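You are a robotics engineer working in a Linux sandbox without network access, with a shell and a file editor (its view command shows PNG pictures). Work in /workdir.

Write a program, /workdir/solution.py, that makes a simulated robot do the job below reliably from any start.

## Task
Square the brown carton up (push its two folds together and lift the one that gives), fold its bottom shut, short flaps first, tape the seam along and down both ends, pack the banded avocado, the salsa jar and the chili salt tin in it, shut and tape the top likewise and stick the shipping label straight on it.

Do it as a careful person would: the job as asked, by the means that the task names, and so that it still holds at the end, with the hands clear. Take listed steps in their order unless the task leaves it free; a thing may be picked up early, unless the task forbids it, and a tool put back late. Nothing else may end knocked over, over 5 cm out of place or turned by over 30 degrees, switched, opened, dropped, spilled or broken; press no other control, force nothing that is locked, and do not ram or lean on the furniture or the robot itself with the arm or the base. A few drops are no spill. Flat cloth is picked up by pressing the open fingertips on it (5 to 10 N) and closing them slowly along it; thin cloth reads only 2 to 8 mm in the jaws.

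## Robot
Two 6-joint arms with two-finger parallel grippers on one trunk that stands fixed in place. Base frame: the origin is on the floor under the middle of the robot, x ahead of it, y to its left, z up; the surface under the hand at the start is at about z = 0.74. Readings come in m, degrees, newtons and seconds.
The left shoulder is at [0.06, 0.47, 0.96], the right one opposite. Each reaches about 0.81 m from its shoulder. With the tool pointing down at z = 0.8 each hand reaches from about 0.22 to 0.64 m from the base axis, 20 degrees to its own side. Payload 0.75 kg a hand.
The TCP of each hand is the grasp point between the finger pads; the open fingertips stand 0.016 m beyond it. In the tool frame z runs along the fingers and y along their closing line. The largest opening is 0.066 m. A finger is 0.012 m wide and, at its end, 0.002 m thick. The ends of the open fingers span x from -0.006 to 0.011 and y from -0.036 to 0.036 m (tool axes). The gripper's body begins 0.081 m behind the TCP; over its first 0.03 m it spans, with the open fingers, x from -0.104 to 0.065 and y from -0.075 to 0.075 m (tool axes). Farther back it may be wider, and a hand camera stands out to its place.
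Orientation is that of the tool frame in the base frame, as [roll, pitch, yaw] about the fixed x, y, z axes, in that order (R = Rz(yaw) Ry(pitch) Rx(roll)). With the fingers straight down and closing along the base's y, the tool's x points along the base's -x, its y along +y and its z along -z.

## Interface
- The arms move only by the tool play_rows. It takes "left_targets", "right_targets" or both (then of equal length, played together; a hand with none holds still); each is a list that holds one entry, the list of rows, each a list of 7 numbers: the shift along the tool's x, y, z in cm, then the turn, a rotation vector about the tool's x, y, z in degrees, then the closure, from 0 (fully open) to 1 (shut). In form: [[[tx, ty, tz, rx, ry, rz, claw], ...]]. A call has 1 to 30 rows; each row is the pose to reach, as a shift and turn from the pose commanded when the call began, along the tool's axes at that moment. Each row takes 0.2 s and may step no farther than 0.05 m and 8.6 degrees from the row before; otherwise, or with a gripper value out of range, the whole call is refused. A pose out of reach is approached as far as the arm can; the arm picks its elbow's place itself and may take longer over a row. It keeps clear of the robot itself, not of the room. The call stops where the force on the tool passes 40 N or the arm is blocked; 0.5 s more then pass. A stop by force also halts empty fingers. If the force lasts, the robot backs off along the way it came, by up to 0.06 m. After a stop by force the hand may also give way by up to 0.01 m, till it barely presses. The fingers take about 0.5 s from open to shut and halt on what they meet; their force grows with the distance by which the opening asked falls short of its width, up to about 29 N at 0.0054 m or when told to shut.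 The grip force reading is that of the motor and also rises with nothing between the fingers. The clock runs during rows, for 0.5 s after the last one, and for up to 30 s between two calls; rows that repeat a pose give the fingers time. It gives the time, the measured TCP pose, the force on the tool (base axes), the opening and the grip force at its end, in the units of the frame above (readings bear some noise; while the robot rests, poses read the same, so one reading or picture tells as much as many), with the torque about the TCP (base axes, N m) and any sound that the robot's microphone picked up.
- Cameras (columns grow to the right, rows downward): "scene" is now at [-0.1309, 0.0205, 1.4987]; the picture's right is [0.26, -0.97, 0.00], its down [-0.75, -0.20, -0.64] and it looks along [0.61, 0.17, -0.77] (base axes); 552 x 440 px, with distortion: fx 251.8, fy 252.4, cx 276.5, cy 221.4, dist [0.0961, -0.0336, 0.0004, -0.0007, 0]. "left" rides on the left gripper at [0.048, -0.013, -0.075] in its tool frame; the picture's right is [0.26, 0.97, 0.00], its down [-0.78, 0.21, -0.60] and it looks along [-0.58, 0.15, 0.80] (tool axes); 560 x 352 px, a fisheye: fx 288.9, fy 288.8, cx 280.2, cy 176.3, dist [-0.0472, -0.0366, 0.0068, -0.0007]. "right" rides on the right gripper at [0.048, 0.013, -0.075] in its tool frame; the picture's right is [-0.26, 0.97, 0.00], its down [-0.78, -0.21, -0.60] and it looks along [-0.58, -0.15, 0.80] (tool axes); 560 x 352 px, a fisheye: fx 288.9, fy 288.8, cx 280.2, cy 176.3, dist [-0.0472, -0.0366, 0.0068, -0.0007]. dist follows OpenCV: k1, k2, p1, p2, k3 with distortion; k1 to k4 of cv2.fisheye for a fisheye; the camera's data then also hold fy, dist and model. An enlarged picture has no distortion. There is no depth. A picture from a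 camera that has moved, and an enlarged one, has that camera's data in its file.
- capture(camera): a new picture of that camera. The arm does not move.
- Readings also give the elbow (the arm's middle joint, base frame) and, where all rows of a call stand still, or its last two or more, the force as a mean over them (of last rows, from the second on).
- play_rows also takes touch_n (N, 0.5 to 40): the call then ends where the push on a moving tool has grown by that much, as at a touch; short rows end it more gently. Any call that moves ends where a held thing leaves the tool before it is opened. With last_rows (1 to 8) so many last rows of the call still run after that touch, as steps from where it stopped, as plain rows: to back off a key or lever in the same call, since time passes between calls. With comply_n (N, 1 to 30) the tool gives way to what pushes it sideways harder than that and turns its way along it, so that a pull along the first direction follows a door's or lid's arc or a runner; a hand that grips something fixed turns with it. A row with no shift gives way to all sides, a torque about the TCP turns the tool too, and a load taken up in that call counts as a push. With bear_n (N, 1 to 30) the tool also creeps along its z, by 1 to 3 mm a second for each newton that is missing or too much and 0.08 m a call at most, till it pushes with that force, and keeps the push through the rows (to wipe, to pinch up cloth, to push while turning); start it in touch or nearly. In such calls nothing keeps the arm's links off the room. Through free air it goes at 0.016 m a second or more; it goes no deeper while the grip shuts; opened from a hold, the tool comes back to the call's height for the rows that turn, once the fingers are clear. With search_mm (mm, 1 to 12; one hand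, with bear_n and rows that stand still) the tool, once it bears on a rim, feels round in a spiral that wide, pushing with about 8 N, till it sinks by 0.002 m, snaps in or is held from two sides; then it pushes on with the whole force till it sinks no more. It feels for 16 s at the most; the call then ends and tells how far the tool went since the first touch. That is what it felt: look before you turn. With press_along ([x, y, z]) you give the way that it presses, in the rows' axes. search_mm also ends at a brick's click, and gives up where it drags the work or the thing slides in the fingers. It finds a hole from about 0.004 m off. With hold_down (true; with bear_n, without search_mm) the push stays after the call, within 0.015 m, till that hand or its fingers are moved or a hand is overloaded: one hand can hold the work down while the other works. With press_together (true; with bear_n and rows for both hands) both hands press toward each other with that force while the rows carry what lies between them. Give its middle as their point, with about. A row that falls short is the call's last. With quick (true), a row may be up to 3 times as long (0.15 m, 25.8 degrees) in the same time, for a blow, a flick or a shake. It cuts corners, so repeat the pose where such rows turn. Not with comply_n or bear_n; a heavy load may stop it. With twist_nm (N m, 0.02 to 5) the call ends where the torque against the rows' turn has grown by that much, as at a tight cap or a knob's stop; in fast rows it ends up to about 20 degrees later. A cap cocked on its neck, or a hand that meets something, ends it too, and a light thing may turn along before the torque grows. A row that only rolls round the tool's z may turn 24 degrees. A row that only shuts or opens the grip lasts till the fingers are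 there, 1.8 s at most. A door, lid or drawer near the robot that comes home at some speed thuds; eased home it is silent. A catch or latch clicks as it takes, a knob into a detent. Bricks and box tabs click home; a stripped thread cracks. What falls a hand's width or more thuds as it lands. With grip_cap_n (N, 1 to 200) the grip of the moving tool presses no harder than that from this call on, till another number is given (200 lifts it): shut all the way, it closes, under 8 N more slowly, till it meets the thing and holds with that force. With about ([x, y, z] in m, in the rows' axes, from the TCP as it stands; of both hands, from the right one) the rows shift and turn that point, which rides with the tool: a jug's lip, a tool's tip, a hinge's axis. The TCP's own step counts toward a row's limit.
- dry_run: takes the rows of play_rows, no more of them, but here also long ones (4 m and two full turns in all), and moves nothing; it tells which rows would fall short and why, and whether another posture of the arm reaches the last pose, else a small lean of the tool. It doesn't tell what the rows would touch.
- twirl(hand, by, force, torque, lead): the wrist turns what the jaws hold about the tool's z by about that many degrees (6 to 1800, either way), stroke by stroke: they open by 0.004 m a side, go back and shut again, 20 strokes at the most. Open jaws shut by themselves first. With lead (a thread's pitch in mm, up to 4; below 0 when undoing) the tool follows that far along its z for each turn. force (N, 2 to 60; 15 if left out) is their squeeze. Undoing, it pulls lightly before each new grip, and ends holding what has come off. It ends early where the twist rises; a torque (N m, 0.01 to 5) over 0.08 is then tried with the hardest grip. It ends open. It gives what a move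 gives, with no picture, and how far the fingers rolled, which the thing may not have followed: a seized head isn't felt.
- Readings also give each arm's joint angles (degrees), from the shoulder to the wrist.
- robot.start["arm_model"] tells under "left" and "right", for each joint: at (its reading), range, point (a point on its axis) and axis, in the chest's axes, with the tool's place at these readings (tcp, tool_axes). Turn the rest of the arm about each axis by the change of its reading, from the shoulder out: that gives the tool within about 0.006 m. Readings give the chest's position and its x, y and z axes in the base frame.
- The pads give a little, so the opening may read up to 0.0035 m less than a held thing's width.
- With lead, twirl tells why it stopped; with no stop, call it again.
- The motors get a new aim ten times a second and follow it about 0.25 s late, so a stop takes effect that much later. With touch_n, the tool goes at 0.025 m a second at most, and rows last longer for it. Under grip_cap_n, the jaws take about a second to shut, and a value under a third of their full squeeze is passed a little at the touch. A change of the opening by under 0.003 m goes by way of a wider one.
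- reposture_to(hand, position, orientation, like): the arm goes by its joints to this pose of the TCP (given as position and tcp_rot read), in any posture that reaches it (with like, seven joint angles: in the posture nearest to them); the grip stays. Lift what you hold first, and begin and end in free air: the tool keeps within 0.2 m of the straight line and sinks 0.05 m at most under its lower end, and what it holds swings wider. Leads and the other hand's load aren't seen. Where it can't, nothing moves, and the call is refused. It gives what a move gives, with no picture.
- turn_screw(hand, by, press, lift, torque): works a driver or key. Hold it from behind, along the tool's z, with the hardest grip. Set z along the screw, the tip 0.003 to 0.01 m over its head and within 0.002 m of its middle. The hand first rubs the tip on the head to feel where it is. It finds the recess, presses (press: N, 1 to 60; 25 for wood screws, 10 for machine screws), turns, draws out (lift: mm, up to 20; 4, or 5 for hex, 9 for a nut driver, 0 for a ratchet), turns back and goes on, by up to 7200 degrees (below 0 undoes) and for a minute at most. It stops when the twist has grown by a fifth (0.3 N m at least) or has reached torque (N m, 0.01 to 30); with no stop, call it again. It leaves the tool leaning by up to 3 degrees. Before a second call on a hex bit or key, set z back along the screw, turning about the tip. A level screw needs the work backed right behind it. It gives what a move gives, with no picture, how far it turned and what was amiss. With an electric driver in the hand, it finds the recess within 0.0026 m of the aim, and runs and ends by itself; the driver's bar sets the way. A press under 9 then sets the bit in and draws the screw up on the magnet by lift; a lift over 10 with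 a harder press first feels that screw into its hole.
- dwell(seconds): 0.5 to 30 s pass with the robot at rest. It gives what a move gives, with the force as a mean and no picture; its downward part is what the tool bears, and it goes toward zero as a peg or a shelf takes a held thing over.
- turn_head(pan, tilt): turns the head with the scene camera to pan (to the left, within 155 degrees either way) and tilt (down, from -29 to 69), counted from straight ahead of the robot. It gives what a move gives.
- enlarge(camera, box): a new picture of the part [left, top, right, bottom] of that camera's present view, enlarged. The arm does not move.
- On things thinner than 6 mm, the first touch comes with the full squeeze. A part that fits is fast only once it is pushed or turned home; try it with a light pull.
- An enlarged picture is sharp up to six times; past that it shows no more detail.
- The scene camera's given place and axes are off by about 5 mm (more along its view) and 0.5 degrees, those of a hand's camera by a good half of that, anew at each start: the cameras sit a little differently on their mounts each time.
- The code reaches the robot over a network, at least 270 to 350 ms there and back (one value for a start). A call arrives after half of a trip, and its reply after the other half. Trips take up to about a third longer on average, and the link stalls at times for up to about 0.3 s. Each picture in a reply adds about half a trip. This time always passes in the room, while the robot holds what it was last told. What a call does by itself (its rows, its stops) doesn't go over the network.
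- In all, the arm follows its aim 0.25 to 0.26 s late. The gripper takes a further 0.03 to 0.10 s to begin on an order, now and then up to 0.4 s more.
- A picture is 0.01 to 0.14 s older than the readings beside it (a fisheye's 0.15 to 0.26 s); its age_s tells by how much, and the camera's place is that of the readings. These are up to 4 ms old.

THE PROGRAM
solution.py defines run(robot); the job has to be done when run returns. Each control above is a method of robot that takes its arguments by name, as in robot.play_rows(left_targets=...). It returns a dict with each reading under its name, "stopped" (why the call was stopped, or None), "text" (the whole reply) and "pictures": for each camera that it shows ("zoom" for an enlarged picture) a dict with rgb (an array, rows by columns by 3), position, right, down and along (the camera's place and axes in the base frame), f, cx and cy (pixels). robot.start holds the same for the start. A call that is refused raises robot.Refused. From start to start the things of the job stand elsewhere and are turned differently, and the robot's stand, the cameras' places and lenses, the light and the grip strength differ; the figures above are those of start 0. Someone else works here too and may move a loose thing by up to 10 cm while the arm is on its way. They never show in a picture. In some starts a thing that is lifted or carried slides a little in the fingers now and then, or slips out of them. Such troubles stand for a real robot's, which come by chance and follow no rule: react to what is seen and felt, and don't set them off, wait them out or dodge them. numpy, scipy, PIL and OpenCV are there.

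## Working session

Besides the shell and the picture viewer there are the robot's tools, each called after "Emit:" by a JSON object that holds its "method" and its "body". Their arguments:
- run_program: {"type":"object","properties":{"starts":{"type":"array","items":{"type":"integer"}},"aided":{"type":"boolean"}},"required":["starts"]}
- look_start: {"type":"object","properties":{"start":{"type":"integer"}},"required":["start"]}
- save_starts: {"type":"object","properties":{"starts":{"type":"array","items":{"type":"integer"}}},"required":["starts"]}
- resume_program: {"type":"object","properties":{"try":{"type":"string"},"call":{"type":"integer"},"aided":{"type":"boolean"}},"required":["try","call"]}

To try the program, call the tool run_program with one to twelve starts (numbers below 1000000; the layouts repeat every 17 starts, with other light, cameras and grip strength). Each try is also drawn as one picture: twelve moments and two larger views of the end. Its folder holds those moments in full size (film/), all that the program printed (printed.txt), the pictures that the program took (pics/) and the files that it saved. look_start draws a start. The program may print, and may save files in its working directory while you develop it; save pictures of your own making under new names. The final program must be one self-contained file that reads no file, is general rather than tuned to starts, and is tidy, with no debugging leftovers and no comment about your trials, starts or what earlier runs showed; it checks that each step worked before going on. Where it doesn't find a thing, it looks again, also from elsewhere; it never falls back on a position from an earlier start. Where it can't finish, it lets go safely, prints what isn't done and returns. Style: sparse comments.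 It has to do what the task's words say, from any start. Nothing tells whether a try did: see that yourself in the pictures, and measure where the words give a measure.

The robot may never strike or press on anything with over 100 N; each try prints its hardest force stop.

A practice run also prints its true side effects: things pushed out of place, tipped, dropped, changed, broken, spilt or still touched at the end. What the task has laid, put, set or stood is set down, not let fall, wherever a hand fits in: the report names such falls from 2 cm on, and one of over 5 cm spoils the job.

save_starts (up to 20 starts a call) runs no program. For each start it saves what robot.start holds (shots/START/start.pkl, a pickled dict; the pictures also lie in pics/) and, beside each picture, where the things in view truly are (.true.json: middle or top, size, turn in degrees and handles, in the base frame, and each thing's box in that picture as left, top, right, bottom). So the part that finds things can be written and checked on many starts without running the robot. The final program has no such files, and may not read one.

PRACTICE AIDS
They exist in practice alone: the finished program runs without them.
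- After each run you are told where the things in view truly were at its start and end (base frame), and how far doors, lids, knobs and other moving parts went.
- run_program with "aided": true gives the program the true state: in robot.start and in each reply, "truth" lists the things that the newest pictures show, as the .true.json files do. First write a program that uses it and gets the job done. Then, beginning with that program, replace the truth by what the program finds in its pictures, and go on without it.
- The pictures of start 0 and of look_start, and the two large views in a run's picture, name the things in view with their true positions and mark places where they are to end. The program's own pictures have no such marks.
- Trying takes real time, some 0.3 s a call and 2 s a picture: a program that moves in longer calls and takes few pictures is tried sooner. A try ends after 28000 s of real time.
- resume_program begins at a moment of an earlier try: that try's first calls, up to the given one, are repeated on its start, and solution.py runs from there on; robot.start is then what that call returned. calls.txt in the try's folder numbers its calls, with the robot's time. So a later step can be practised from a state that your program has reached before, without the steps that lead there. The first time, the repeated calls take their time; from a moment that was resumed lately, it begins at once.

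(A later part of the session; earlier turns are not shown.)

```bash
cd /workdir && cat src/30_calib.py src/40_sight.py src/45_carton.py
```

```text
# ---------------------------------------------------------------- calibration

PARK = {'left': (vec(0.25, 0.45, 1.04), tool(0, 0)), 'right': (vec(0.25, -0.48, 1.04), tool(0, 0))}
SHOW_POSES = {
    'left': [(0.26, 0.14, 0.92, 160, 45, -160), (0.38, -0.08, 0.90, -110, 50, 0), (0.23, -0.12, 1.05, -110, 60, 0),
             (0.25, -0.21, 0.98, -110, 70, -90), (0.23, -0.17, 1.07, -110, 100, -160),
             (0.39, -0.15, 0.92, -90, 85, -130), (0.29, 0.14, 0.89, -90, 50, -110), (0.24, 0.14, 0.96, -130, 80, -120)],
    'right': [(0.29, -0.28, 0.87, 160, 35, 30), (0.39, -0.29, 0.88, 140, 35, 10), (0.22, -0.20, 1.03, 80, 55, -40),
              (0.22, 0.04, 1.01, 160, 80, 10), (0.26, 0.14, 0.95, 130, 55, 100), (0.31, 0.14, 0.90, 120, 60, 120),
              (0.32, -0.25, 0.94, 140, 75, 130), (0.39, -0.26, 0.93, 70, 75, 120)]}
FINGER_END = np.array([(x, y, 16.3) for x in (-1.5, 9.1) for y in (0.3, 1.1)]
                      + [(x, y, -12) for x in (-11.6, 13.6) for y in (2.7, 14.4)]) / 1000


def finger_ends(gap):
    """Corners of the ends of both fingers in tool axes, the four at the tip first."""
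    return (FINGER_END + Y * gap / 2) * vec([1, 1, 1], [1, -1, 1])[:, None]


def finger_outline(view, p, R, gap):
    """Points of the fingers' outline in tool axes, with their outward normals in the picture."""
    points, normals = [], []
    for corners in finger_ends(gap):
        uv = view.project(p + corners @ R.T)
        hull = cv2.convexHull(uv.astype(np.float32), returnPoints=False)[:, 0]
        for a, b in zip(hull, np.roll(hull, -1)):
            length = norm(uv[b] - uv[a])
            if min(a, b) < 4 and length > 4:
                n = vec(uv[b, 1] - uv[a, 1], uv[a, 0] - uv[b, 0]) / length
                for t in np.linspace(0.15, 0.85, 5 if length > 15 else 2):
                    points.append(corners[a] + t * (corners[b] - corners[a]))
                    normals.append(n * np.sign(n @ (uv[a] - uv.mean(0))))
    return np.array(points), np.array(normals)


class Sighting:
    """One picture of a hand's open fingers."""

    def __init__(self, hand, q, gap, view):
        self.hand, self.q, self.gap, self.view = hand, q, gap, view
        warm = np.log(view.rgb[..., 0] - 0.5 * view.rgb[..., 2] + 30)
        self.image = cv2.GaussianBlur(warm, (0, 0), 1.2)
        self.points = self.normals = self.found = None

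    def pixels(self, x):
        self.view.correct(x[12:])
        p, R, _ = forward(self.hand, self.q + (x[:6] if self.hand == 'left' else x[6:12]))
        return self.view.project(p + self.points @ R.T)

    def search(self, x, reach, each):
        """Finds the outline within reach (m) of where x puts it, as a whole or point by point."""
        self.view.correct(x[12:])
        p, R, _ = forward(self.hand, self.q + (x[:6] if self.hand == 'left' else x[6:12]))
        self.points, self.normals = finger_outline(self.view, p, R, self.gap)
        self.scale = self.view.metres_per_pixel(p)
        uv, n, span = self.pixels(x), self.normals, reach / self.scale
        if each:
            tried = uv + np.arange(-span, span, 0.25)[:, None, None] * n
            rise = sample(self.image, tried + 1.5 * n) - sample(self.image, tried - 1.5 * n)
            self.found, self.weight = tried[rise.argmax(0), np.arange(len(uv))], rise.max(0) > 0.2
        else:
            grid = np.arange(-span, span, 2)
            tried = uv + np.stack(np.meshgrid(grid, grid), -1).reshape(-1, 1, 2)
            rise = np.clip(sample(self.image, tried + 5 * n) - sample(self.image, tried - 5 * n), -0.6, 0.6)
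            self.found, self.weight = tried[rise.mean(1).argmax()], np.full(len(uv), 1.0)

    def errors(self, x):
        return ((self.pixels(x) - self.found) * self.normals).sum(1) * self.scale * 1000 * self.weight


def fit_offsets(sightings):
    """Joint offsets of both arms and the camera's correction that explain the sightings."""
    spread = np.r_[[1, 1, 1, 2.5, 2.5, 2.5] * 2, [0.4] * 3, [0.004] * 3]
    x = np.zeros(18)
    for reach, each in ((0.04, False), (0.012, False), (0.004, True), (0.003, True)):
        for s in sightings:
            s.search(x, reach, each)
        x = least_squares(lambda x: np.concatenate([0.2 * soft(s.errors(x), 1.5) for s in sightings] + [x / spread]),
                          x, x_scale=spread, ftol=1e-4).x
    agree = np.concatenate([(np.abs(s.errors(x)) < 1.5) & s.weight for s in sightings])
    return x, agree.mean()


def calibrate(rig, eye):
    sightings = []
    for hand in HANDS:
        for *p, azimuth, tilt, roll in SHOW_POSES[hand]:
            try:
                rig.reposture(hand, vec(*p), tool(azimuth, tilt, roll))
            except Failed:
                continue
            sightings.append(Sighting(hand, rig.joints(hand), rig.gap(hand), eye.look(rig.tip(hand), 0.075)))
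        rig.reposture(hand, *PARK[hand])
    x, agreement = fit_offsets(sightings)
    if agreement < 0.5:
        raise Failed('the fingers were not seen well enough to guide the arms')
    rig.arms['left'].offset, rig.arms['right'].offset, eye.correction = np.split(x, 3)
    for hand in HANDS:
        rig.move(**{hand: PARK[hand]})



# ---------------------------------------------------------------- finding things by their colours

# Bounds of brightness, red over green and green over blue, as logarithms relative to the table's wood.
TONES = {'card': ((-0.1, 0.44), (-0.135, -0.05), (-0.26, -0.04)),
         'tray': ((-0.2, 0.9), (-0.25, -0.11), (-0.32, 0)),
         'yellow': ((-0.9, 0.8), (-0.2, 0.3), (0.42, 4)),
         'gold': ((-0.8, 0.4), (-0.2, -0.02), (0.08, 0.5)),
         'peel': ((-3, -0.2), (-0.8, -0.23), (-0.36, 0.7)),
         'red': ((-2, 0.4), (0.45, 3), (-0.7, -0.05)),
         'tape': ((-1.6, 0.3), (0.05, 0.35), (0.2, 1.1)),
         'white': ((0.35, 2), (-0.42, -0.19), (-0.62, -0.28)),
         'slate': ((-3, 0), (-0.8, -0.24), (-1, -0.4)),
         'shade': ((-3, -0.05), (-0.3, 0.2), (-0.4, 0.3))}


def tones(rgb):
    level = np.log(cv2.GaussianBlur(rgb, (0, 0), 0.8) + 8)
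    return np.stack([level.mean(-1), level[..., 0] - level[..., 1], level[..., 1] - level[..., 2]], -1)


def wood_tone(view):
    """The table is the most strongly coloured of the large surfaces in front of the robot."""
    seen = sample(tones(view.rgb), view.project(lattice((300, 620), (-620, 320), (740, 740))))
    colour = seen[:, 1] + seen[:, 2]
    low, high = np.percentile(colour, (60, 88))
    return np.median(seen[(colour > low) & (colour < high)], 0)


def likeness(view, wood, name):
    low, high = np.array(TONES[name]).T + wood
    tone = tones(view.rgb)
    return np.clip(np.minimum(tone - low, high - tone) / vec(0.2, 0.04, 0.08) + 0.5, 0, 1).min(-1).astype(np.float32)


def cuboid(*spans):
    return np.stack(np.meshgrid(*spans), -1).reshape(-1, 3) / 1000


def drum(radius, heights, x=0, y=0):
    return np.array([(x + radius * cos(a), y + radius * sin(a), z) for a in range(0, 360, 15) for z in heights]) / 1000


class Thing:
    """Something that lies on the table, made of convex parts (corners, tone, weight) about its place."""

    def __init__(self, name, height, parts, period=360):
        self.name, self.height, self.parts, self.period = name, height, parts, period
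        self.radius = max(np.linalg.norm(corners, axis=1).max() for corners, _, weight in parts if weight)
        self.place, self.yaw, self.score = None, 0, 0

    def blocks(self):
        blocks = []
        for corners, _, _ in self.parts:
            low, high = np.r_[corners.min(0)[:2], TABLE - self.place[2]], corners.max(0)
            size = high - low + 0.004
            blocks.append(Block(self.place + rz(self.yaw) @ (low + high) / 2, rz(self.yaw), size,
                                size[:2].min() / 2 if len(corners) > 8 else 0.004))
        return blocks

    def match(self, view, wood, near, reach, yaws, pitch):
        """Tries every place within reach of near and every yaw; the parts must show and stand out from round them."""
        near, rim = vec(near[0], near[1], self.height), max(2, int(0.008 / pitch))
        half = int(1.2 * self.radius / pitch) + rim + 2
        ticks = np.arange(-half - int(reach / pitch), half + int(reach / pitch) + 1) * pitch
        pixels = view.project(near + np.stack(np.meshgrid(ticks, ticks, 0.0), -1)[:, :, 0])
        parts = [part for part in self.parts if part[2]]
        plans = {tone: sample(likeness(view, wood, tone), pixels, cv2.BORDER_CONSTANT) for _, tone, _ in parts}
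        self.score = -1
        for yaw in yaws:
            total = 0
            for corners, tone, weight in parts:
                outline = (view.lift(view.project(near + corners @ rz(yaw).T), self.height) - near)[:, :2] / pitch + half
                inside = np.zeros((2 * half + 1,) * 2, np.uint8)
                cv2.fillConvexPoly(inside, cv2.convexHull(np.int32(outline * 16)), 255, cv2.LINE_AA, 4)
                ring = cv2.dilate(inside, cv2.getStructuringElement(cv2.MORPH_ELLIPSE, (2 * rim + 1,) * 2)) - inside
                kernel = np.float32(inside / inside.sum() - 0.7 * ring / ring.sum())
                total = total + weight * cv2.matchTemplate(plans[tone], kernel, cv2.TM_CCORR)
            _, score, _, (i, j) = cv2.minMaxLoc(total)
            if score > self.score:
                self.score, self.yaw, self.place = score, wrap(yaw), near + vec(ticks[i + half], ticks[j + half], 0)

    def search(self, view, wood, near, reach):
        self.match(view, wood, near, reach, np.arange(0, self.period, min(15, 1 / self.radius)), self.radius / 30 + 0.001)

    def refine(self, view, wood):
        for reach, steps in ((0.012, np.arange(-12, 13, 3)), (0.004, np.arange(-2, 2.1, 0.5))):
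            self.match(view, wood, self.place, reach, self.yaw + (steps if self.period > 1 else vec(0)),
                       min(0.001, self.radius / 80))


def egg():
    """The avocado, with its widest section at x = 0."""
    rings = [((47 if a < 90 else 36) * cos(a), 27 * sin(a)) for a in range(0, 181, 15)]
    return np.array([(x, r * cos(a), r * sin(a)) for x, r in rings for a in range(0, 360, 20)]) / 1000


GOODS = ('tin', 'avocado', 'jar')
TRAY_FLOOR, LABEL_HEIGHT = TABLE + 0.005, TABLE + 0.075


def known_things():
    return {thing.name: thing for thing in (
        Thing('flat carton', TABLE + 0.01, [(cuboid((-170, 170), (-120, 120), (0,)), 'card', 0.85)]
              + [(cuboid((-33, -26), (52 * s, 118 * s), (0,)), 'shade', 0.075) for s in (-1, 1)]),
        Thing('tray', TABLE + 0.013, [(cuboid((-100, 100), (-80, 80), (-8, 0)), 'tray', 1)], 180),
        Thing('avocado', TRAY_FLOOR + 0.027, [(egg(), 'peel', 1.2), (cuboid((-6, 6), (-14, 14), (25,)), 'peel', -0.15)]),
        Thing('jar', TRAY_FLOOR + 0.066, [(drum(21.5, (0,)), 'gold', 1), (drum(22, (-32,)), 'yellow', -0.5),
                                          (drum(25, (-14,)), 'red', 0)], 1),
        Thing('tin', TRAY_FLOOR + 0.032, [(drum(24, (-32, 0)), 'yellow', 1)], 1),
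        Thing('label', LABEL_HEIGHT, [(cuboid((-57, 57), (-38, 38), (0,)), 'white', 0.7),
                                      (cuboid((-31, 82), (-60, 60), (-70, 0)), 'slate', 0.3)]),
        Thing('tape gun', TABLE + 0.029, [(cuboid((-153, -33), (-28.5, -6.5), (-18, 18)), 'red', 0.45),
                                          (drum(36, (25,), 33.5, 7.5), 'red', 0.35),
                                          (drum(55, (-24, 24), 33.5, 7.5), 'tape', 0.2),
                                          (cuboid((85, 153), (-62, -25), (-29, 29)), 'slate', 0)]))}


# ---------------------------------------------------------------- the opened carton

LENGTH, WIDTH, WALL, FLAP, CARD = 0.2, 0.14, 0.102, 0.07, 0.0035
END, HALF_WIDTH, HALF_DEPTH, SHORT_DROP = LENGTH / 2 + CARD, WIDTH / 2 + CARD, WALL / 2, 0.004
FLAPS = ('far', 'left', 'near', 'right')


def anneal(score, start, spread, scales):
    """The parameters near start with the best score(candidates, scale), sought on ever finer scales."""
    random = np.random.default_rng(0)
    tried = start + spread * random.normal(size=(6000, len(start)))
    for scale in scales:
        value = score(tried, scale) - 0.002 * (((tried - start) / (spread + 1e-9)) ** 2).sum(1)
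        best = tried[np.argsort(-value)[:60]]
        noise = np.minimum(spread, np.maximum(0.5 * best.std(0), spread * scale * 25))
        tried = np.repeat(best, 20, 0)
        tried += noise * random.normal(size=tried.shape) * (random.random(tried.shape) < 0.5)
        tried[::20] = best
    return best[:5].mean(0), score(best[:1], scales[-1])[0]


def hidden(origin, points, panels):
    """Which points lie behind one of the panels (corner and two sides each), seen from origin."""
    behind = np.zeros(len(points), bool)
    for corner, a, b in panels:
        s, t, out = (np.linalg.inv(np.c_[a, b, unit(np.cross(a, b))]) @ (np.vstack([origin, points]) - corner).T)
        part = out[0] / (out[0] - out[1:])
        s, t = s[0] + part * (s[1:] - s[0]), t[0] + part * (t[1:] - t[0])
        behind |= (out[0] * out[1:] < 0) & (np.abs(out[1:]) > 0.003) & (np.abs(s - 0.5) < 0.49) & (np.abs(t - 0.5) < 0.49)
    return behind


class Carton:
    """Middle of the rim; u runs along the seam, n across it to the left; depth is from the rim to the other end."""

    def __init__(self, centre, yaw, depth, lying=False):
        self.centre, self.yaw, self.depth, self.lying = centre, yaw, depth, lying
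        self.skew, self.flaps, self.score = 0, dict.fromkeys(FLAPS, 0), 0

    @property
    def u(self):
        return rz(self.yaw)[:, 0]

    @property
    def n(self):
        return rz(self.yaw)[:, 1]

    def at(self, along, across=0, up=0):
        return self.centre + self.u * along + self.n * across + Z * up

    def hinge(self, name):
        """Middle of a flap's hinge and the level direction in which the flap folds."""
        if name in ('near', 'far'):
            side = 1 if name == 'far' else -1
            return self.at(side * LENGTH / 2, 0, -SHORT_DROP), rz(self.skew) @ self.u * -side
        side = 1 if name == 'left' else -1
        return self.centre + rz(self.skew) @ self.n * side * WIDTH / 2, self.n * -side

    def on_flap(self, name, angle, radius, off=0):
        """A point over the outer face of a flap that is folded in by angle, and that face's normal."""
        hinge, inward = self.hinge(name)
        normal = Z * sin(angle) - inward * cos(angle)
        return hinge + (inward * sin(angle) + Z * cos(angle)) * radius + normal * (CARD + off), normal

    def lowest(self, *names):
        return min(self.flaps[name] for name in names)

    def block(self):
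        top = max(FLAP * cos(self.lowest(*FLAPS)), CARD)
        axes = rz(self.yaw) @ turn(X * 90 * self.lying)
        return Block(self.centre + axes[:, 2] * (top - self.depth) / 2, axes, (2 * END, 2 * HALF_WIDTH, top + self.depth))

    def edges(self, x):
        """End points of each side's six edges for rows x of (x, y, yaw, skew, four flap angles)."""
        zero = 0 * x[:, :1]
        u, n = X + zero, np.c_[-sin(x[:, 3]), cos(x[:, 3]), zero]
        square = np.cross(n, Z)
        sides = ((u * LENGTH, n * WIDTH, square), (n * WIDTH, u * LENGTH, Y + zero),
                 (-u * LENGTH, n * WIDTH, -square), (-n * WIDTH, u * LENGTH, -Y + zero))
        edges = []
        for k, (middle, side, out) in enumerate(sides):
            angle, short = x[:, 4 + k, None], k % 2 == 0
            hinge, span = middle / 2 - Z * SHORT_DROP * short, side * (0.48 if short else 0.5)
            root = hinge + (out * cos(angle) + Z * sin(angle)) * CARD / 2
            free = root + (Z * cos(angle) - out * sin(angle)) * FLAP
            wall, foot = hinge + out * CARD, middle / 2 + out * CARD - Z * self.depth
            corner = side * (0.52 if k in (0, 3) else -0.52)
            edges += [(free - span, free + span), (root - span, free - span), (root + span, free + span),
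                      (wall - span, wall + span), (foot - span, foot + span), (foot + corner, wall + corner)]
        local = np.moveaxis(np.array(edges), 2, 0) @ turn(X * 90 * self.lying).T
        c, s = cos(x[:, 2, None, None]), sin(x[:, 2, None, None])
        return np.stack([x[:, 0, None, None] + c * local[..., 0] - s * local[..., 1],
                         x[:, 1, None, None] + s * local[..., 0] + c * local[..., 1], self.centre[2] + local[..., 2]], -1)

    def fit(self, view, reach, skew):
        """Lays the carton's edges on those of the picture."""
        level, size = tones(view.rgb)[..., 0], view.metres_per_pixel(self.centre)
        along = (np.arange(9) + 0.5)[:, None] / 9
        x = vec(*self.centre[:2], self.yaw, self.skew, *self.flaps.values())
        bent = np.where(x[4:] > 85, 0.0, np.where(x[4:] > 15, 8, 4))

        def score(tried, scale):
            ends = view.project(self.edges(tried)).astype(np.float32)
            run = ends[:, :, 1] - ends[:, :, 0]
            across = run[..., ::-1] * vec(1, -1) / (np.linalg.norm(run, axis=-1, keepdims=True) + 1e-6) * scale / size
            pixels = (ends[:, :, :1] + along * run[:, :, None]).reshape(len(tried), -1, 3, 2)[:, seen]
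            across = np.repeat(across, 3, 1)[:, seen, None]
            image = cv2.GaussianBlur(level, (0, 0), 0.7 * scale / size)
            step = np.abs((sample(image, pixels + across) - sample(image, pixels - across)).mean(-1))
            return step / (step + 0.15) @ weight[seen] / weight[seen].sum()

        for spread, scales in ((vec(reach, reach, reach * 330, skew, *bent / 2), (0.005, 0.004, 0.003, 0.002, 0.002)),
                               (vec(0.003, 0.003, 1.5, min(skew, 2), *bent), (0.002, 0.0015, 0.001, 0.001, 0.001))):
            e = self.edges(x[None])[0]
            middles = (e[:, :1] + along[1::3] * (e[:, 1:] - e[:, :1])).reshape(-1, 3)
            panels = [(e[k + 1, 0], e[k + 2, 0] - e[k + 1, 0], e[k + 1, 1] - e[k + 1, 0]) for k in range(0, 24, 6)] \
                + [(e[k + 4, 0], e[k + 4, 1] - e[k + 4, 0], e[k + 3, 0] - e[k + 4, 0]) for k in range(0, 24, 6)]
            kinds = [(2 * (angle < 89), 1, 1, min(1, abs(angle) / 40), 0.7, 1.5) for angle in x[4:]]
            weight = np.repeat(np.ravel(kinds) * np.linalg.norm(e[:, 1] - e[:, 0], axis=1) ** 0.5, 3)
            seen = ~hidden(view.origin, middles, panels)
            x, self.score = anneal(score, x, spread, scales)
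        self.centre, self.yaw, self.skew = vec(*x[:2], self.centre[2]), x[2], x[3]
        self.flaps = dict(zip(FLAPS, x[4:]))
```

```bash
cd /workdir && cat src/50_scene.py src/55_square.py
```

```text
# ---------------------------------------------------------------- what is where

WORK_X, WORK_YAW = 0.395, -32
PLATFORM = Block(vec(-0.11, 0, 0.415), np.eye(3), (0.6, 2, 0.83))
LEAFLET = Block(vec(0.78, -0.2, 0.83), turn(Y * 25), (0.2, 0.7, 0.34))


class Scene:
    def __init__(self, rig, eye):
        self.rig, self.eye, self.things, self.carton = rig, eye, known_things(), None
        self.wood = wood_tone(eye.look(vec(WORK_X, -0.17, TABLE), 0.5))
        self.work = self.gun = self.gun_home = None

    def floor(self, place):
        return TRAY_FLOOR if self.things['tray'].blocks()[0].distance(vec(*place[:2], TRAY_FLOOR)) < 0 else TABLE

    def look_for(self, name, near, reach):
        """Whether the thing shows within reach of near; only then is its known place changed."""
        thing = copy.copy(self.things[name])
        thing.search(self.eye.look(vec(*near[:2], thing.height), 0.85 * reach + thing.radius), self.wood, near, reach)
        if thing.score < 0.25:
            return False
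        if name in GOODS:
            thing.height = self.floor(thing.place) + GRASPS[name].rest
        thing.refine(self.eye.look(thing.place, thing.radius + 0.04), self.wood)
        if thing.score < (0.3 if name == 'tray' else 0.45):
            return False
        self.things[name] = thing
        return True

    def find(self, name, near=None, reach=0.12):
        """Looks again with the arms out of the way and over a wider field if the thing does not show."""
        near = self.things[name].place if near is None else near
        if not self.look_for(name, near, reach):
            self.rig.park(*(h for h in HANDS if not self.rig.arms[h].load[0]))
            if not (self.look_for(name, near, reach) or self.look_for(name, near, reach + 0.15)):
                raise Failed(f'the {name} was not found')
        return self.things[name]

    def table_end(self):
        """How far to the right the wood goes on; a wall may stand beyond."""
        points = lattice((300, 420), (-620, -880), (1000 * TABLE,) * 2).reshape(-1, 9, 3)
        view = self.eye.look(points.mean((0, 1)), 0.2)
        redness = np.sort(sample(tones(view.rgb)[..., 1], view.project(points), cv2.BORDER_CONSTANT), 1)[:, -3]
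        return points[np.argmax(np.r_[redness[:-1] < self.wood[1] - 0.06, True]), 0, 1]

    def survey(self):
        self.rig.side = self.table_end() + 0.01
        self.find('tray', vec(0.42, 0.15), 0.25)
        for name in GOODS:
            self.find(name, self.things['tray'].place, 0.15)
        self.find('label', vec(0.55, 0.1), 0.25)
        self.find('tape gun', vec(0.45, -0.45), 0.22)
        self.find('flat carton', vec(0.43, -0.17), 0.22)

    def moved(self, name, by=0.005):
        before = self.things[name]
        self.look_for(name, before.place, 0.12)
        now = self.things[name]
        return norm(now.place - before.place) > by or abs(wrap(now.yaw - before.yaw, now.period)) > 7

    def expect(self, carton):
        self.carton, self.rig.tallest = carton, carton.block()
        return carton

    def fitted(self, carton, reach, skew, *guesses):
        """The carton as it fits a new picture best, with its flaps as expected or as in one of the guesses."""
        view, fits = self.eye.look(carton.block().centre, 0.14 + 2 * reach), []
        for guess in ({}, *guesses):
            fits.append(copy.copy(carton))
            fits[-1].flaps = {**carton.flaps, **guess}
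            fits[-1].fit(view, reach, skew)
        return max(fits, key=lambda fit: fit.score + 0.015 * (fit is fits[0]))

    def sees_carton(self, *guesses, reach=0.015, skew=2):
        """Looks over a wider field if the carton is not where it was expected."""
        best = self.fitted(self.carton, reach, skew, *guesses)
        for reach in (0.035, 0.06, 0.08):
            if best.score < 0.48:
                rough = self.fitted(self.carton, reach, 4, *guesses)
                rough.flaps = self.carton.flaps
                best = max(best, self.fitted(rough, 0.015, 3, *guesses), key=lambda fit: fit.score)
        if best.score > 0.42:
            self.carton.__dict__.update(best.__dict__)
            self.expect(self.carton)
        return best.score > 0.42

    def measure(self, *guesses, **field):
        if not self.sees_carton(*guesses, **field):
            raise Failed('the carton was not found')
        return self.carton

    def obstacles(self, *but):
        things = [thing for name, thing in self.things.items() if name not in but and thing.place is not None]
        beyond = Block(vec(0.5, self.rig.side - 0.1, 1), np.eye(3), (2, 0.2, 2))
        blocks = [block for thing in things for block in thing.blocks()] + [PLATFORM, LEAFLET, beyond]
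        return blocks + [self.carton.block()] if self.carton and 'carton' not in but else blocks


def clearance(points, blocks):
    return min(block.distance(points).min() for block in blocks)


def ease(hand, way):
    """How far (degrees or mm, whichever is less) the arm stays from its limits on way."""
    slack = 1000 * (0.6 - max(stretch(hand, *pose[:2]) for pose in way))
    return slack if slack < 0 else min(slack, posture(hand, way)[1])


def easiest(hand, ways, enough=6):
    """The first of ways that leaves the arm enough room, or else the one that leaves it most."""
    return max(ways, key=lambda way: min(enough, ease(hand, way)))


def work_room(scene, place, *but):
    """Distance from the carton, standing at place, to the nearest other thing."""
    walls = lattice((-104, 104), (-74, 74), (20, 20)) @ rz(WORK_YAW).T + place + Z * TABLE
    return clearance(walls, scene.obstacles('carton', 'flat carton', *but))


def work_place(scene):
    """The place for the standing carton that suits both arms best and leaves room beside the tray and the feeder."""
    places = [vec(WORK_X - 0.4 * aside, -0.17 - aside, 0) for aside in np.arange(0, 0.051, 0.005)]
    return max(places, key=lambda place: min(0.019, work_room(scene, place, 'tape gun')))


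# ---------------------------------------------------------------- the flat carton

FOLD, FLAT_WIDTH, FLAT_TOP = 0.17, 0.12, TABLE + 0.011
FLAT_RIM = np.array([p for p in lattice((-170, 170), (-120, 120), (0, 0)) if abs(p[0]) > 0.169 or abs(p[1]) > 0.119])
ANCHOR_GAP, SLIDE = 0.014, 0.04


def slid(angle):
    return np.interp(angle, (50, 80), (0, SLIDE))


def anchor_pose(fold, yaw, angle=0, push=None):
    """The left fingertips at the left fold; as the wall rises to angle they climb it and lean back."""
    u = rz(yaw)[:, 0]
    tip = fold + u * slid(angle) + (u * cos(angle + 6) + Z * sin(angle + 6)) * np.interp(angle, (34, 52), (0, 0.033))
    return at_tip(tip, tool(yaw, np.interp(angle, (52, 80), (21, 33))), 0, push)


def lifter_pose(fold, yaw, angle=0, push=None):
    """The right fingertips at the right fold, which swings up round the right wall's foot."""
    tip = fold + rz(yaw)[:, 0] * (slid(angle) + WIDTH * (cos(angle) - 1)) + Z * WIDTH * sin(angle)
    return at_tip(tip, tool(yaw + 180, 35, 90), 0.011, push)


def squaring_ways(place, yaw, offset):
    left, right = (vec(*place[:2], TABLE + 0.003) + rz(yaw) @ vec(s * (FOLD + ANCHOR_GAP), offset, 0) for s in (-1, 1))
    return {'left': [anchor_pose(left + Z * 0.05, yaw)] + [anchor_pose(left, yaw, a) for a in (0, 50, 65, 90)],
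            'right': [lifter_pose(right + Z * 0.05, yaw)] + [lifter_pose(right, yaw, a) for a in (0, 30, 60, 90, 125)]}


def lying_centre(place, yaw):
    return vec(*place[:2], TABLE + HALF_WIDTH) + rz(yaw)[:, 0] * (SLIDE + LENGTH / 2 - FOLD)


def squaring_room(blocks, work, place, yaw, offset, enough):
    """The least margin (mm or degrees) of carton, hands and arms for squaring the carton up at a place."""
    ways, room = squaring_ways(place, yaw, offset), 99
    leaning = lattice((0, 140), (-120, 120), (0, 0)) @ turn(-Y * 128).T + X * (SLIDE - FOLD - CARD) - Z * 0.01
    for test in (lambda: 1000 * clearance(place + np.vstack([FLAT_RIM, leaning]) @ rz(yaw).T, blocks) - 5,
                 lambda: 1000 * clearance(np.vstack([hand_points(*pose[:3]) for pose in ways['left']]), blocks),
                 lambda: 1000 * clearance(np.vstack([hand_points(*pose[:3]) for pose in ways['right'][:3]]), blocks),
                 lambda: ease('left', ways['left']), lambda: ease('right', ways['right']),
                 lambda: ease('right', stand_way(lying_centre(place, yaw), yaw, work, HALF_DEPTH + FLAP))):
        room = min(room, test())
        if room < enough:
            break
    return room


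def plan_squaring(scene, ample):
    """The nearest place with ample room for squaring up, or else the best one, as (room, place, offset of the hands)."""
    flat, blocks, best = scene.things['flat carton'], scene.obstacles('flat carton'), (-20, None, 0)
    grid = [vec(x, y, flat.height) for x in np.arange(0.35, 0.52, 0.01) for y in np.arange(-0.36, 0, 0.01)]
    for place in [flat.place] + sorted(grid, key=lambda place: norm(place - flat.place)):
        for offset in (0, -0.03, 0.03):
            room = squaring_room(blocks, scene.work, place, flat.yaw, offset, best[0])
            if room > best[0]:
                best = room, place, offset
        if best[0] > ample:
            break
    return best


def fingertip_axes(way, azimuth):
    """The most upright right hand that can take its fingertips along way."""
    return max((tool(azimuth, tilt) for tilt in (10, 20, 30, 40, 50)),
               key=lambda R: min(12, ease('right', [at_tip(point, R) for point in way])))


def stroke(rig, by, push):
    """Moves the right fingertips against a drag, and makes up for what the soft arm falls behind."""
    end = rig.pose('right')[0] + by
    for _ in range(4):
        rest = (end - rig.pose('right')[0]) * vec(1, 1, 0)
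        if norm(rest) < 0.002 or not rig.shift('right', rest, push, step=0.008):
            break
    rig.shift('right', -rig.lag('right') * vec(1, 1, 0), push)


def drag_flat(scene, to):
    rig = scene.rig
    start, end = (vec(*place[:2], FLAT_TOP) for place in (scene.things['flat carton'].place, to))
    R = fingertip_axes([start, end], heading(start - SHOULDER['right']))
    rig.enter('right', [at_tip(start + Z * 0.014, R, 0), at_tip(end, R)])
    if rig.feel('right', -Z, 6, 0.04):
        stroke(rig, end - start, -Z * 6)
    rig.shift('right', Z * 0.03, step=0.008)
    scene.things['flat carton'].place = vec(*to[:2], scene.things['flat carton'].height)
    rig.park('right')


def place_flat(scene):
    """Makes room for squaring the carton up, and tells where along its folds the hands are to work."""
    ample = 9
    for _ in range(6):
        flat = scene.find('flat carton')
        room, place, offset = plan_squaring(scene, ample)
        if (room < ample - 3 or work_room(scene, scene.work) < 0.018) and gun_aside(scene) is not None:
            put_gun_down(scene, fetch_gun(scene), *gun_aside(scene))
            scene.rig.park('right')
        elif place is None:
            break
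        elif norm(place - flat.place) < 0.004:
            return offset
        else:
            drag_flat(scene, place)
            ample = min(ample, room) - 3
    raise Failed('there is no room to square the carton up')


def lift_fold(rig, folds, yaw, angles, force, step):
    """The right hand pushes its fold toward the left one and lifts it; the left hand takes the push."""
    u, left, right = rz(yaw)[:, 0], [], []
    for angle in angles:
        wall, push = u * cos(angle) + Z * sin(angle), force * np.interp(angle, (15, 45, 90), (1, 0.8, 0.5))
        on = np.interp(angle, (24, 38), (0, 1))
        left.append(anchor_pose(folds[0], yaw, angle, u * 0.9 * push * on - Z * (20 - 18 * on)))
        right.append(lifter_pose(folds[1], yaw, angle,
                                 -unit(u * LENGTH + wall * WIDTH) * push - wall * np.interp(angle, (6, 15), (0, 2))))
    return rig.move(left=left, right=right, step=step)


def overbend(rig, fold, yaw):
    """The right hand alone holds the carton down and leans it past square, so that it stays open."""
    u = rz(yaw)[:, 0]
    rig.move(right=lifter_pose(fold, yaw, 92, -Z * 14 - u * 5), rows=3)
    rig.move(left=[(rig.goal('left')[0] - u * back + Z * up,) for back, up in ((0.012, 0.005), (0.05, 0.12))])
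    rig.park('left')
    rig.move(right=[lifter_pose(fold, yaw, a, turn(np.cross(u, Z) * a) @ (Z * 5 - u * np.interp(a, (90, 130), (14, 6))))
                    for a in (100, 110, 120, 128)], step=0.008)
    rig.call('dwell', seconds=20)
    rig.move(right=[lifter_pose(fold + Z * 0.002, yaw, a) for a in range(120, 79, -10)], step=0.008)
    rig.shift('right', u * 0.03 + Z * 0.05)


def close_in(rig, u):
    """The right fingertips shove the flat against the left ones; they skim the table, on which they would dig in."""
    level = rig.tip('right')[2] + 0.0015
    for _ in range(6):
        before = rig.tip('right')
        rest = (before - rig.tip('left')) @ u - 2 * FOLD - 0.006
        if rest < 0.002 or not rig.shift('right', -u * min(rest, 0.009) + Z * (level - before[2]), step=0.004):
            break
        if rest < 0.009 and (before - rig.tip('right')) @ u < rest / 4:
            break
    rig.shift('right', -u * (rig.lag('right') @ u), -u * 4)
    rig.feel('right', -Z, 2, 0.015, step=0.003)


def open_flat(scene, offset, force):
    """Tells whether the fold gave."""
    rig, flat = scene.rig, scene.things['flat carton']
    ways, u = squaring_ways(flat.place, flat.yaw, offset), rz(flat.yaw)[:, 0]
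    for hand in HANDS:
        rig.enter(hand, ways[hand])
    if scene.moved('flat carton', 0.012):
        return False
    rig.move(**{hand: (ways[hand][1][0] + Z * 0.01,) for hand in HANDS}, step=0.01)
    rig.settle(*HANDS)
    for hand in HANDS:
        rig.feel(hand, -Z, 2, 0.03)
    rig.shift('left', 0, -Z * 20)
    close_in(rig, u)
    rig.shift('left', 0, -Z * 20)
    rig.shift('right', 0, -u * force - Z * 2)
    folds = rig.tip('left'), rig.goal('right')[0] + rig.goal('right')[1] @ TIP - u * (rig.lag('right') @ u)
    if not (lift_fold(rig, folds, flat.yaw, (0, 2, 4, 8), force, 0.003)
            and lift_fold(rig, folds, flat.yaw, (18, 26, 34), force, 0.008) and -0.009 < rig.lag('right') @ u < 0.016):
        rig.move(right=[(rig.pose('right')[0],), (ways['right'][1][0] + Z * 0.015,)], step=0.008)
        return False
    lift_fold(rig, folds, flat.yaw, (40, 46, 52, 60, 68, 76, 84, 90), force, 0.008)
    scene.expect(Carton(lying_centre(folds[0] + u * (FOLD + 0.005) - rz(flat.yaw)[:, 1] * offset, flat.yaw)
                        - rz(flat.yaw)[:, 1] * HALF_DEPTH, flat.yaw, WALL + FLAP, lying=True)).skew = -7
    overbend(rig, folds[1], flat.yaw)
    return True


def square_up(scene):
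    scene.work = work_place(scene)
    for force in (14, 14, 17, 17, 20):
        opened = open_flat(scene, place_flat(scene), force)
        scene.rig.park(*HANDS)
        if opened and scene.sees_carton(reach=0.02, skew=5):
            scene.things['flat carton'].place = None
            return
        scene.carton, scene.rig.tallest = None, TABLE_TOP
    raise Failed('the fold did not give')
```

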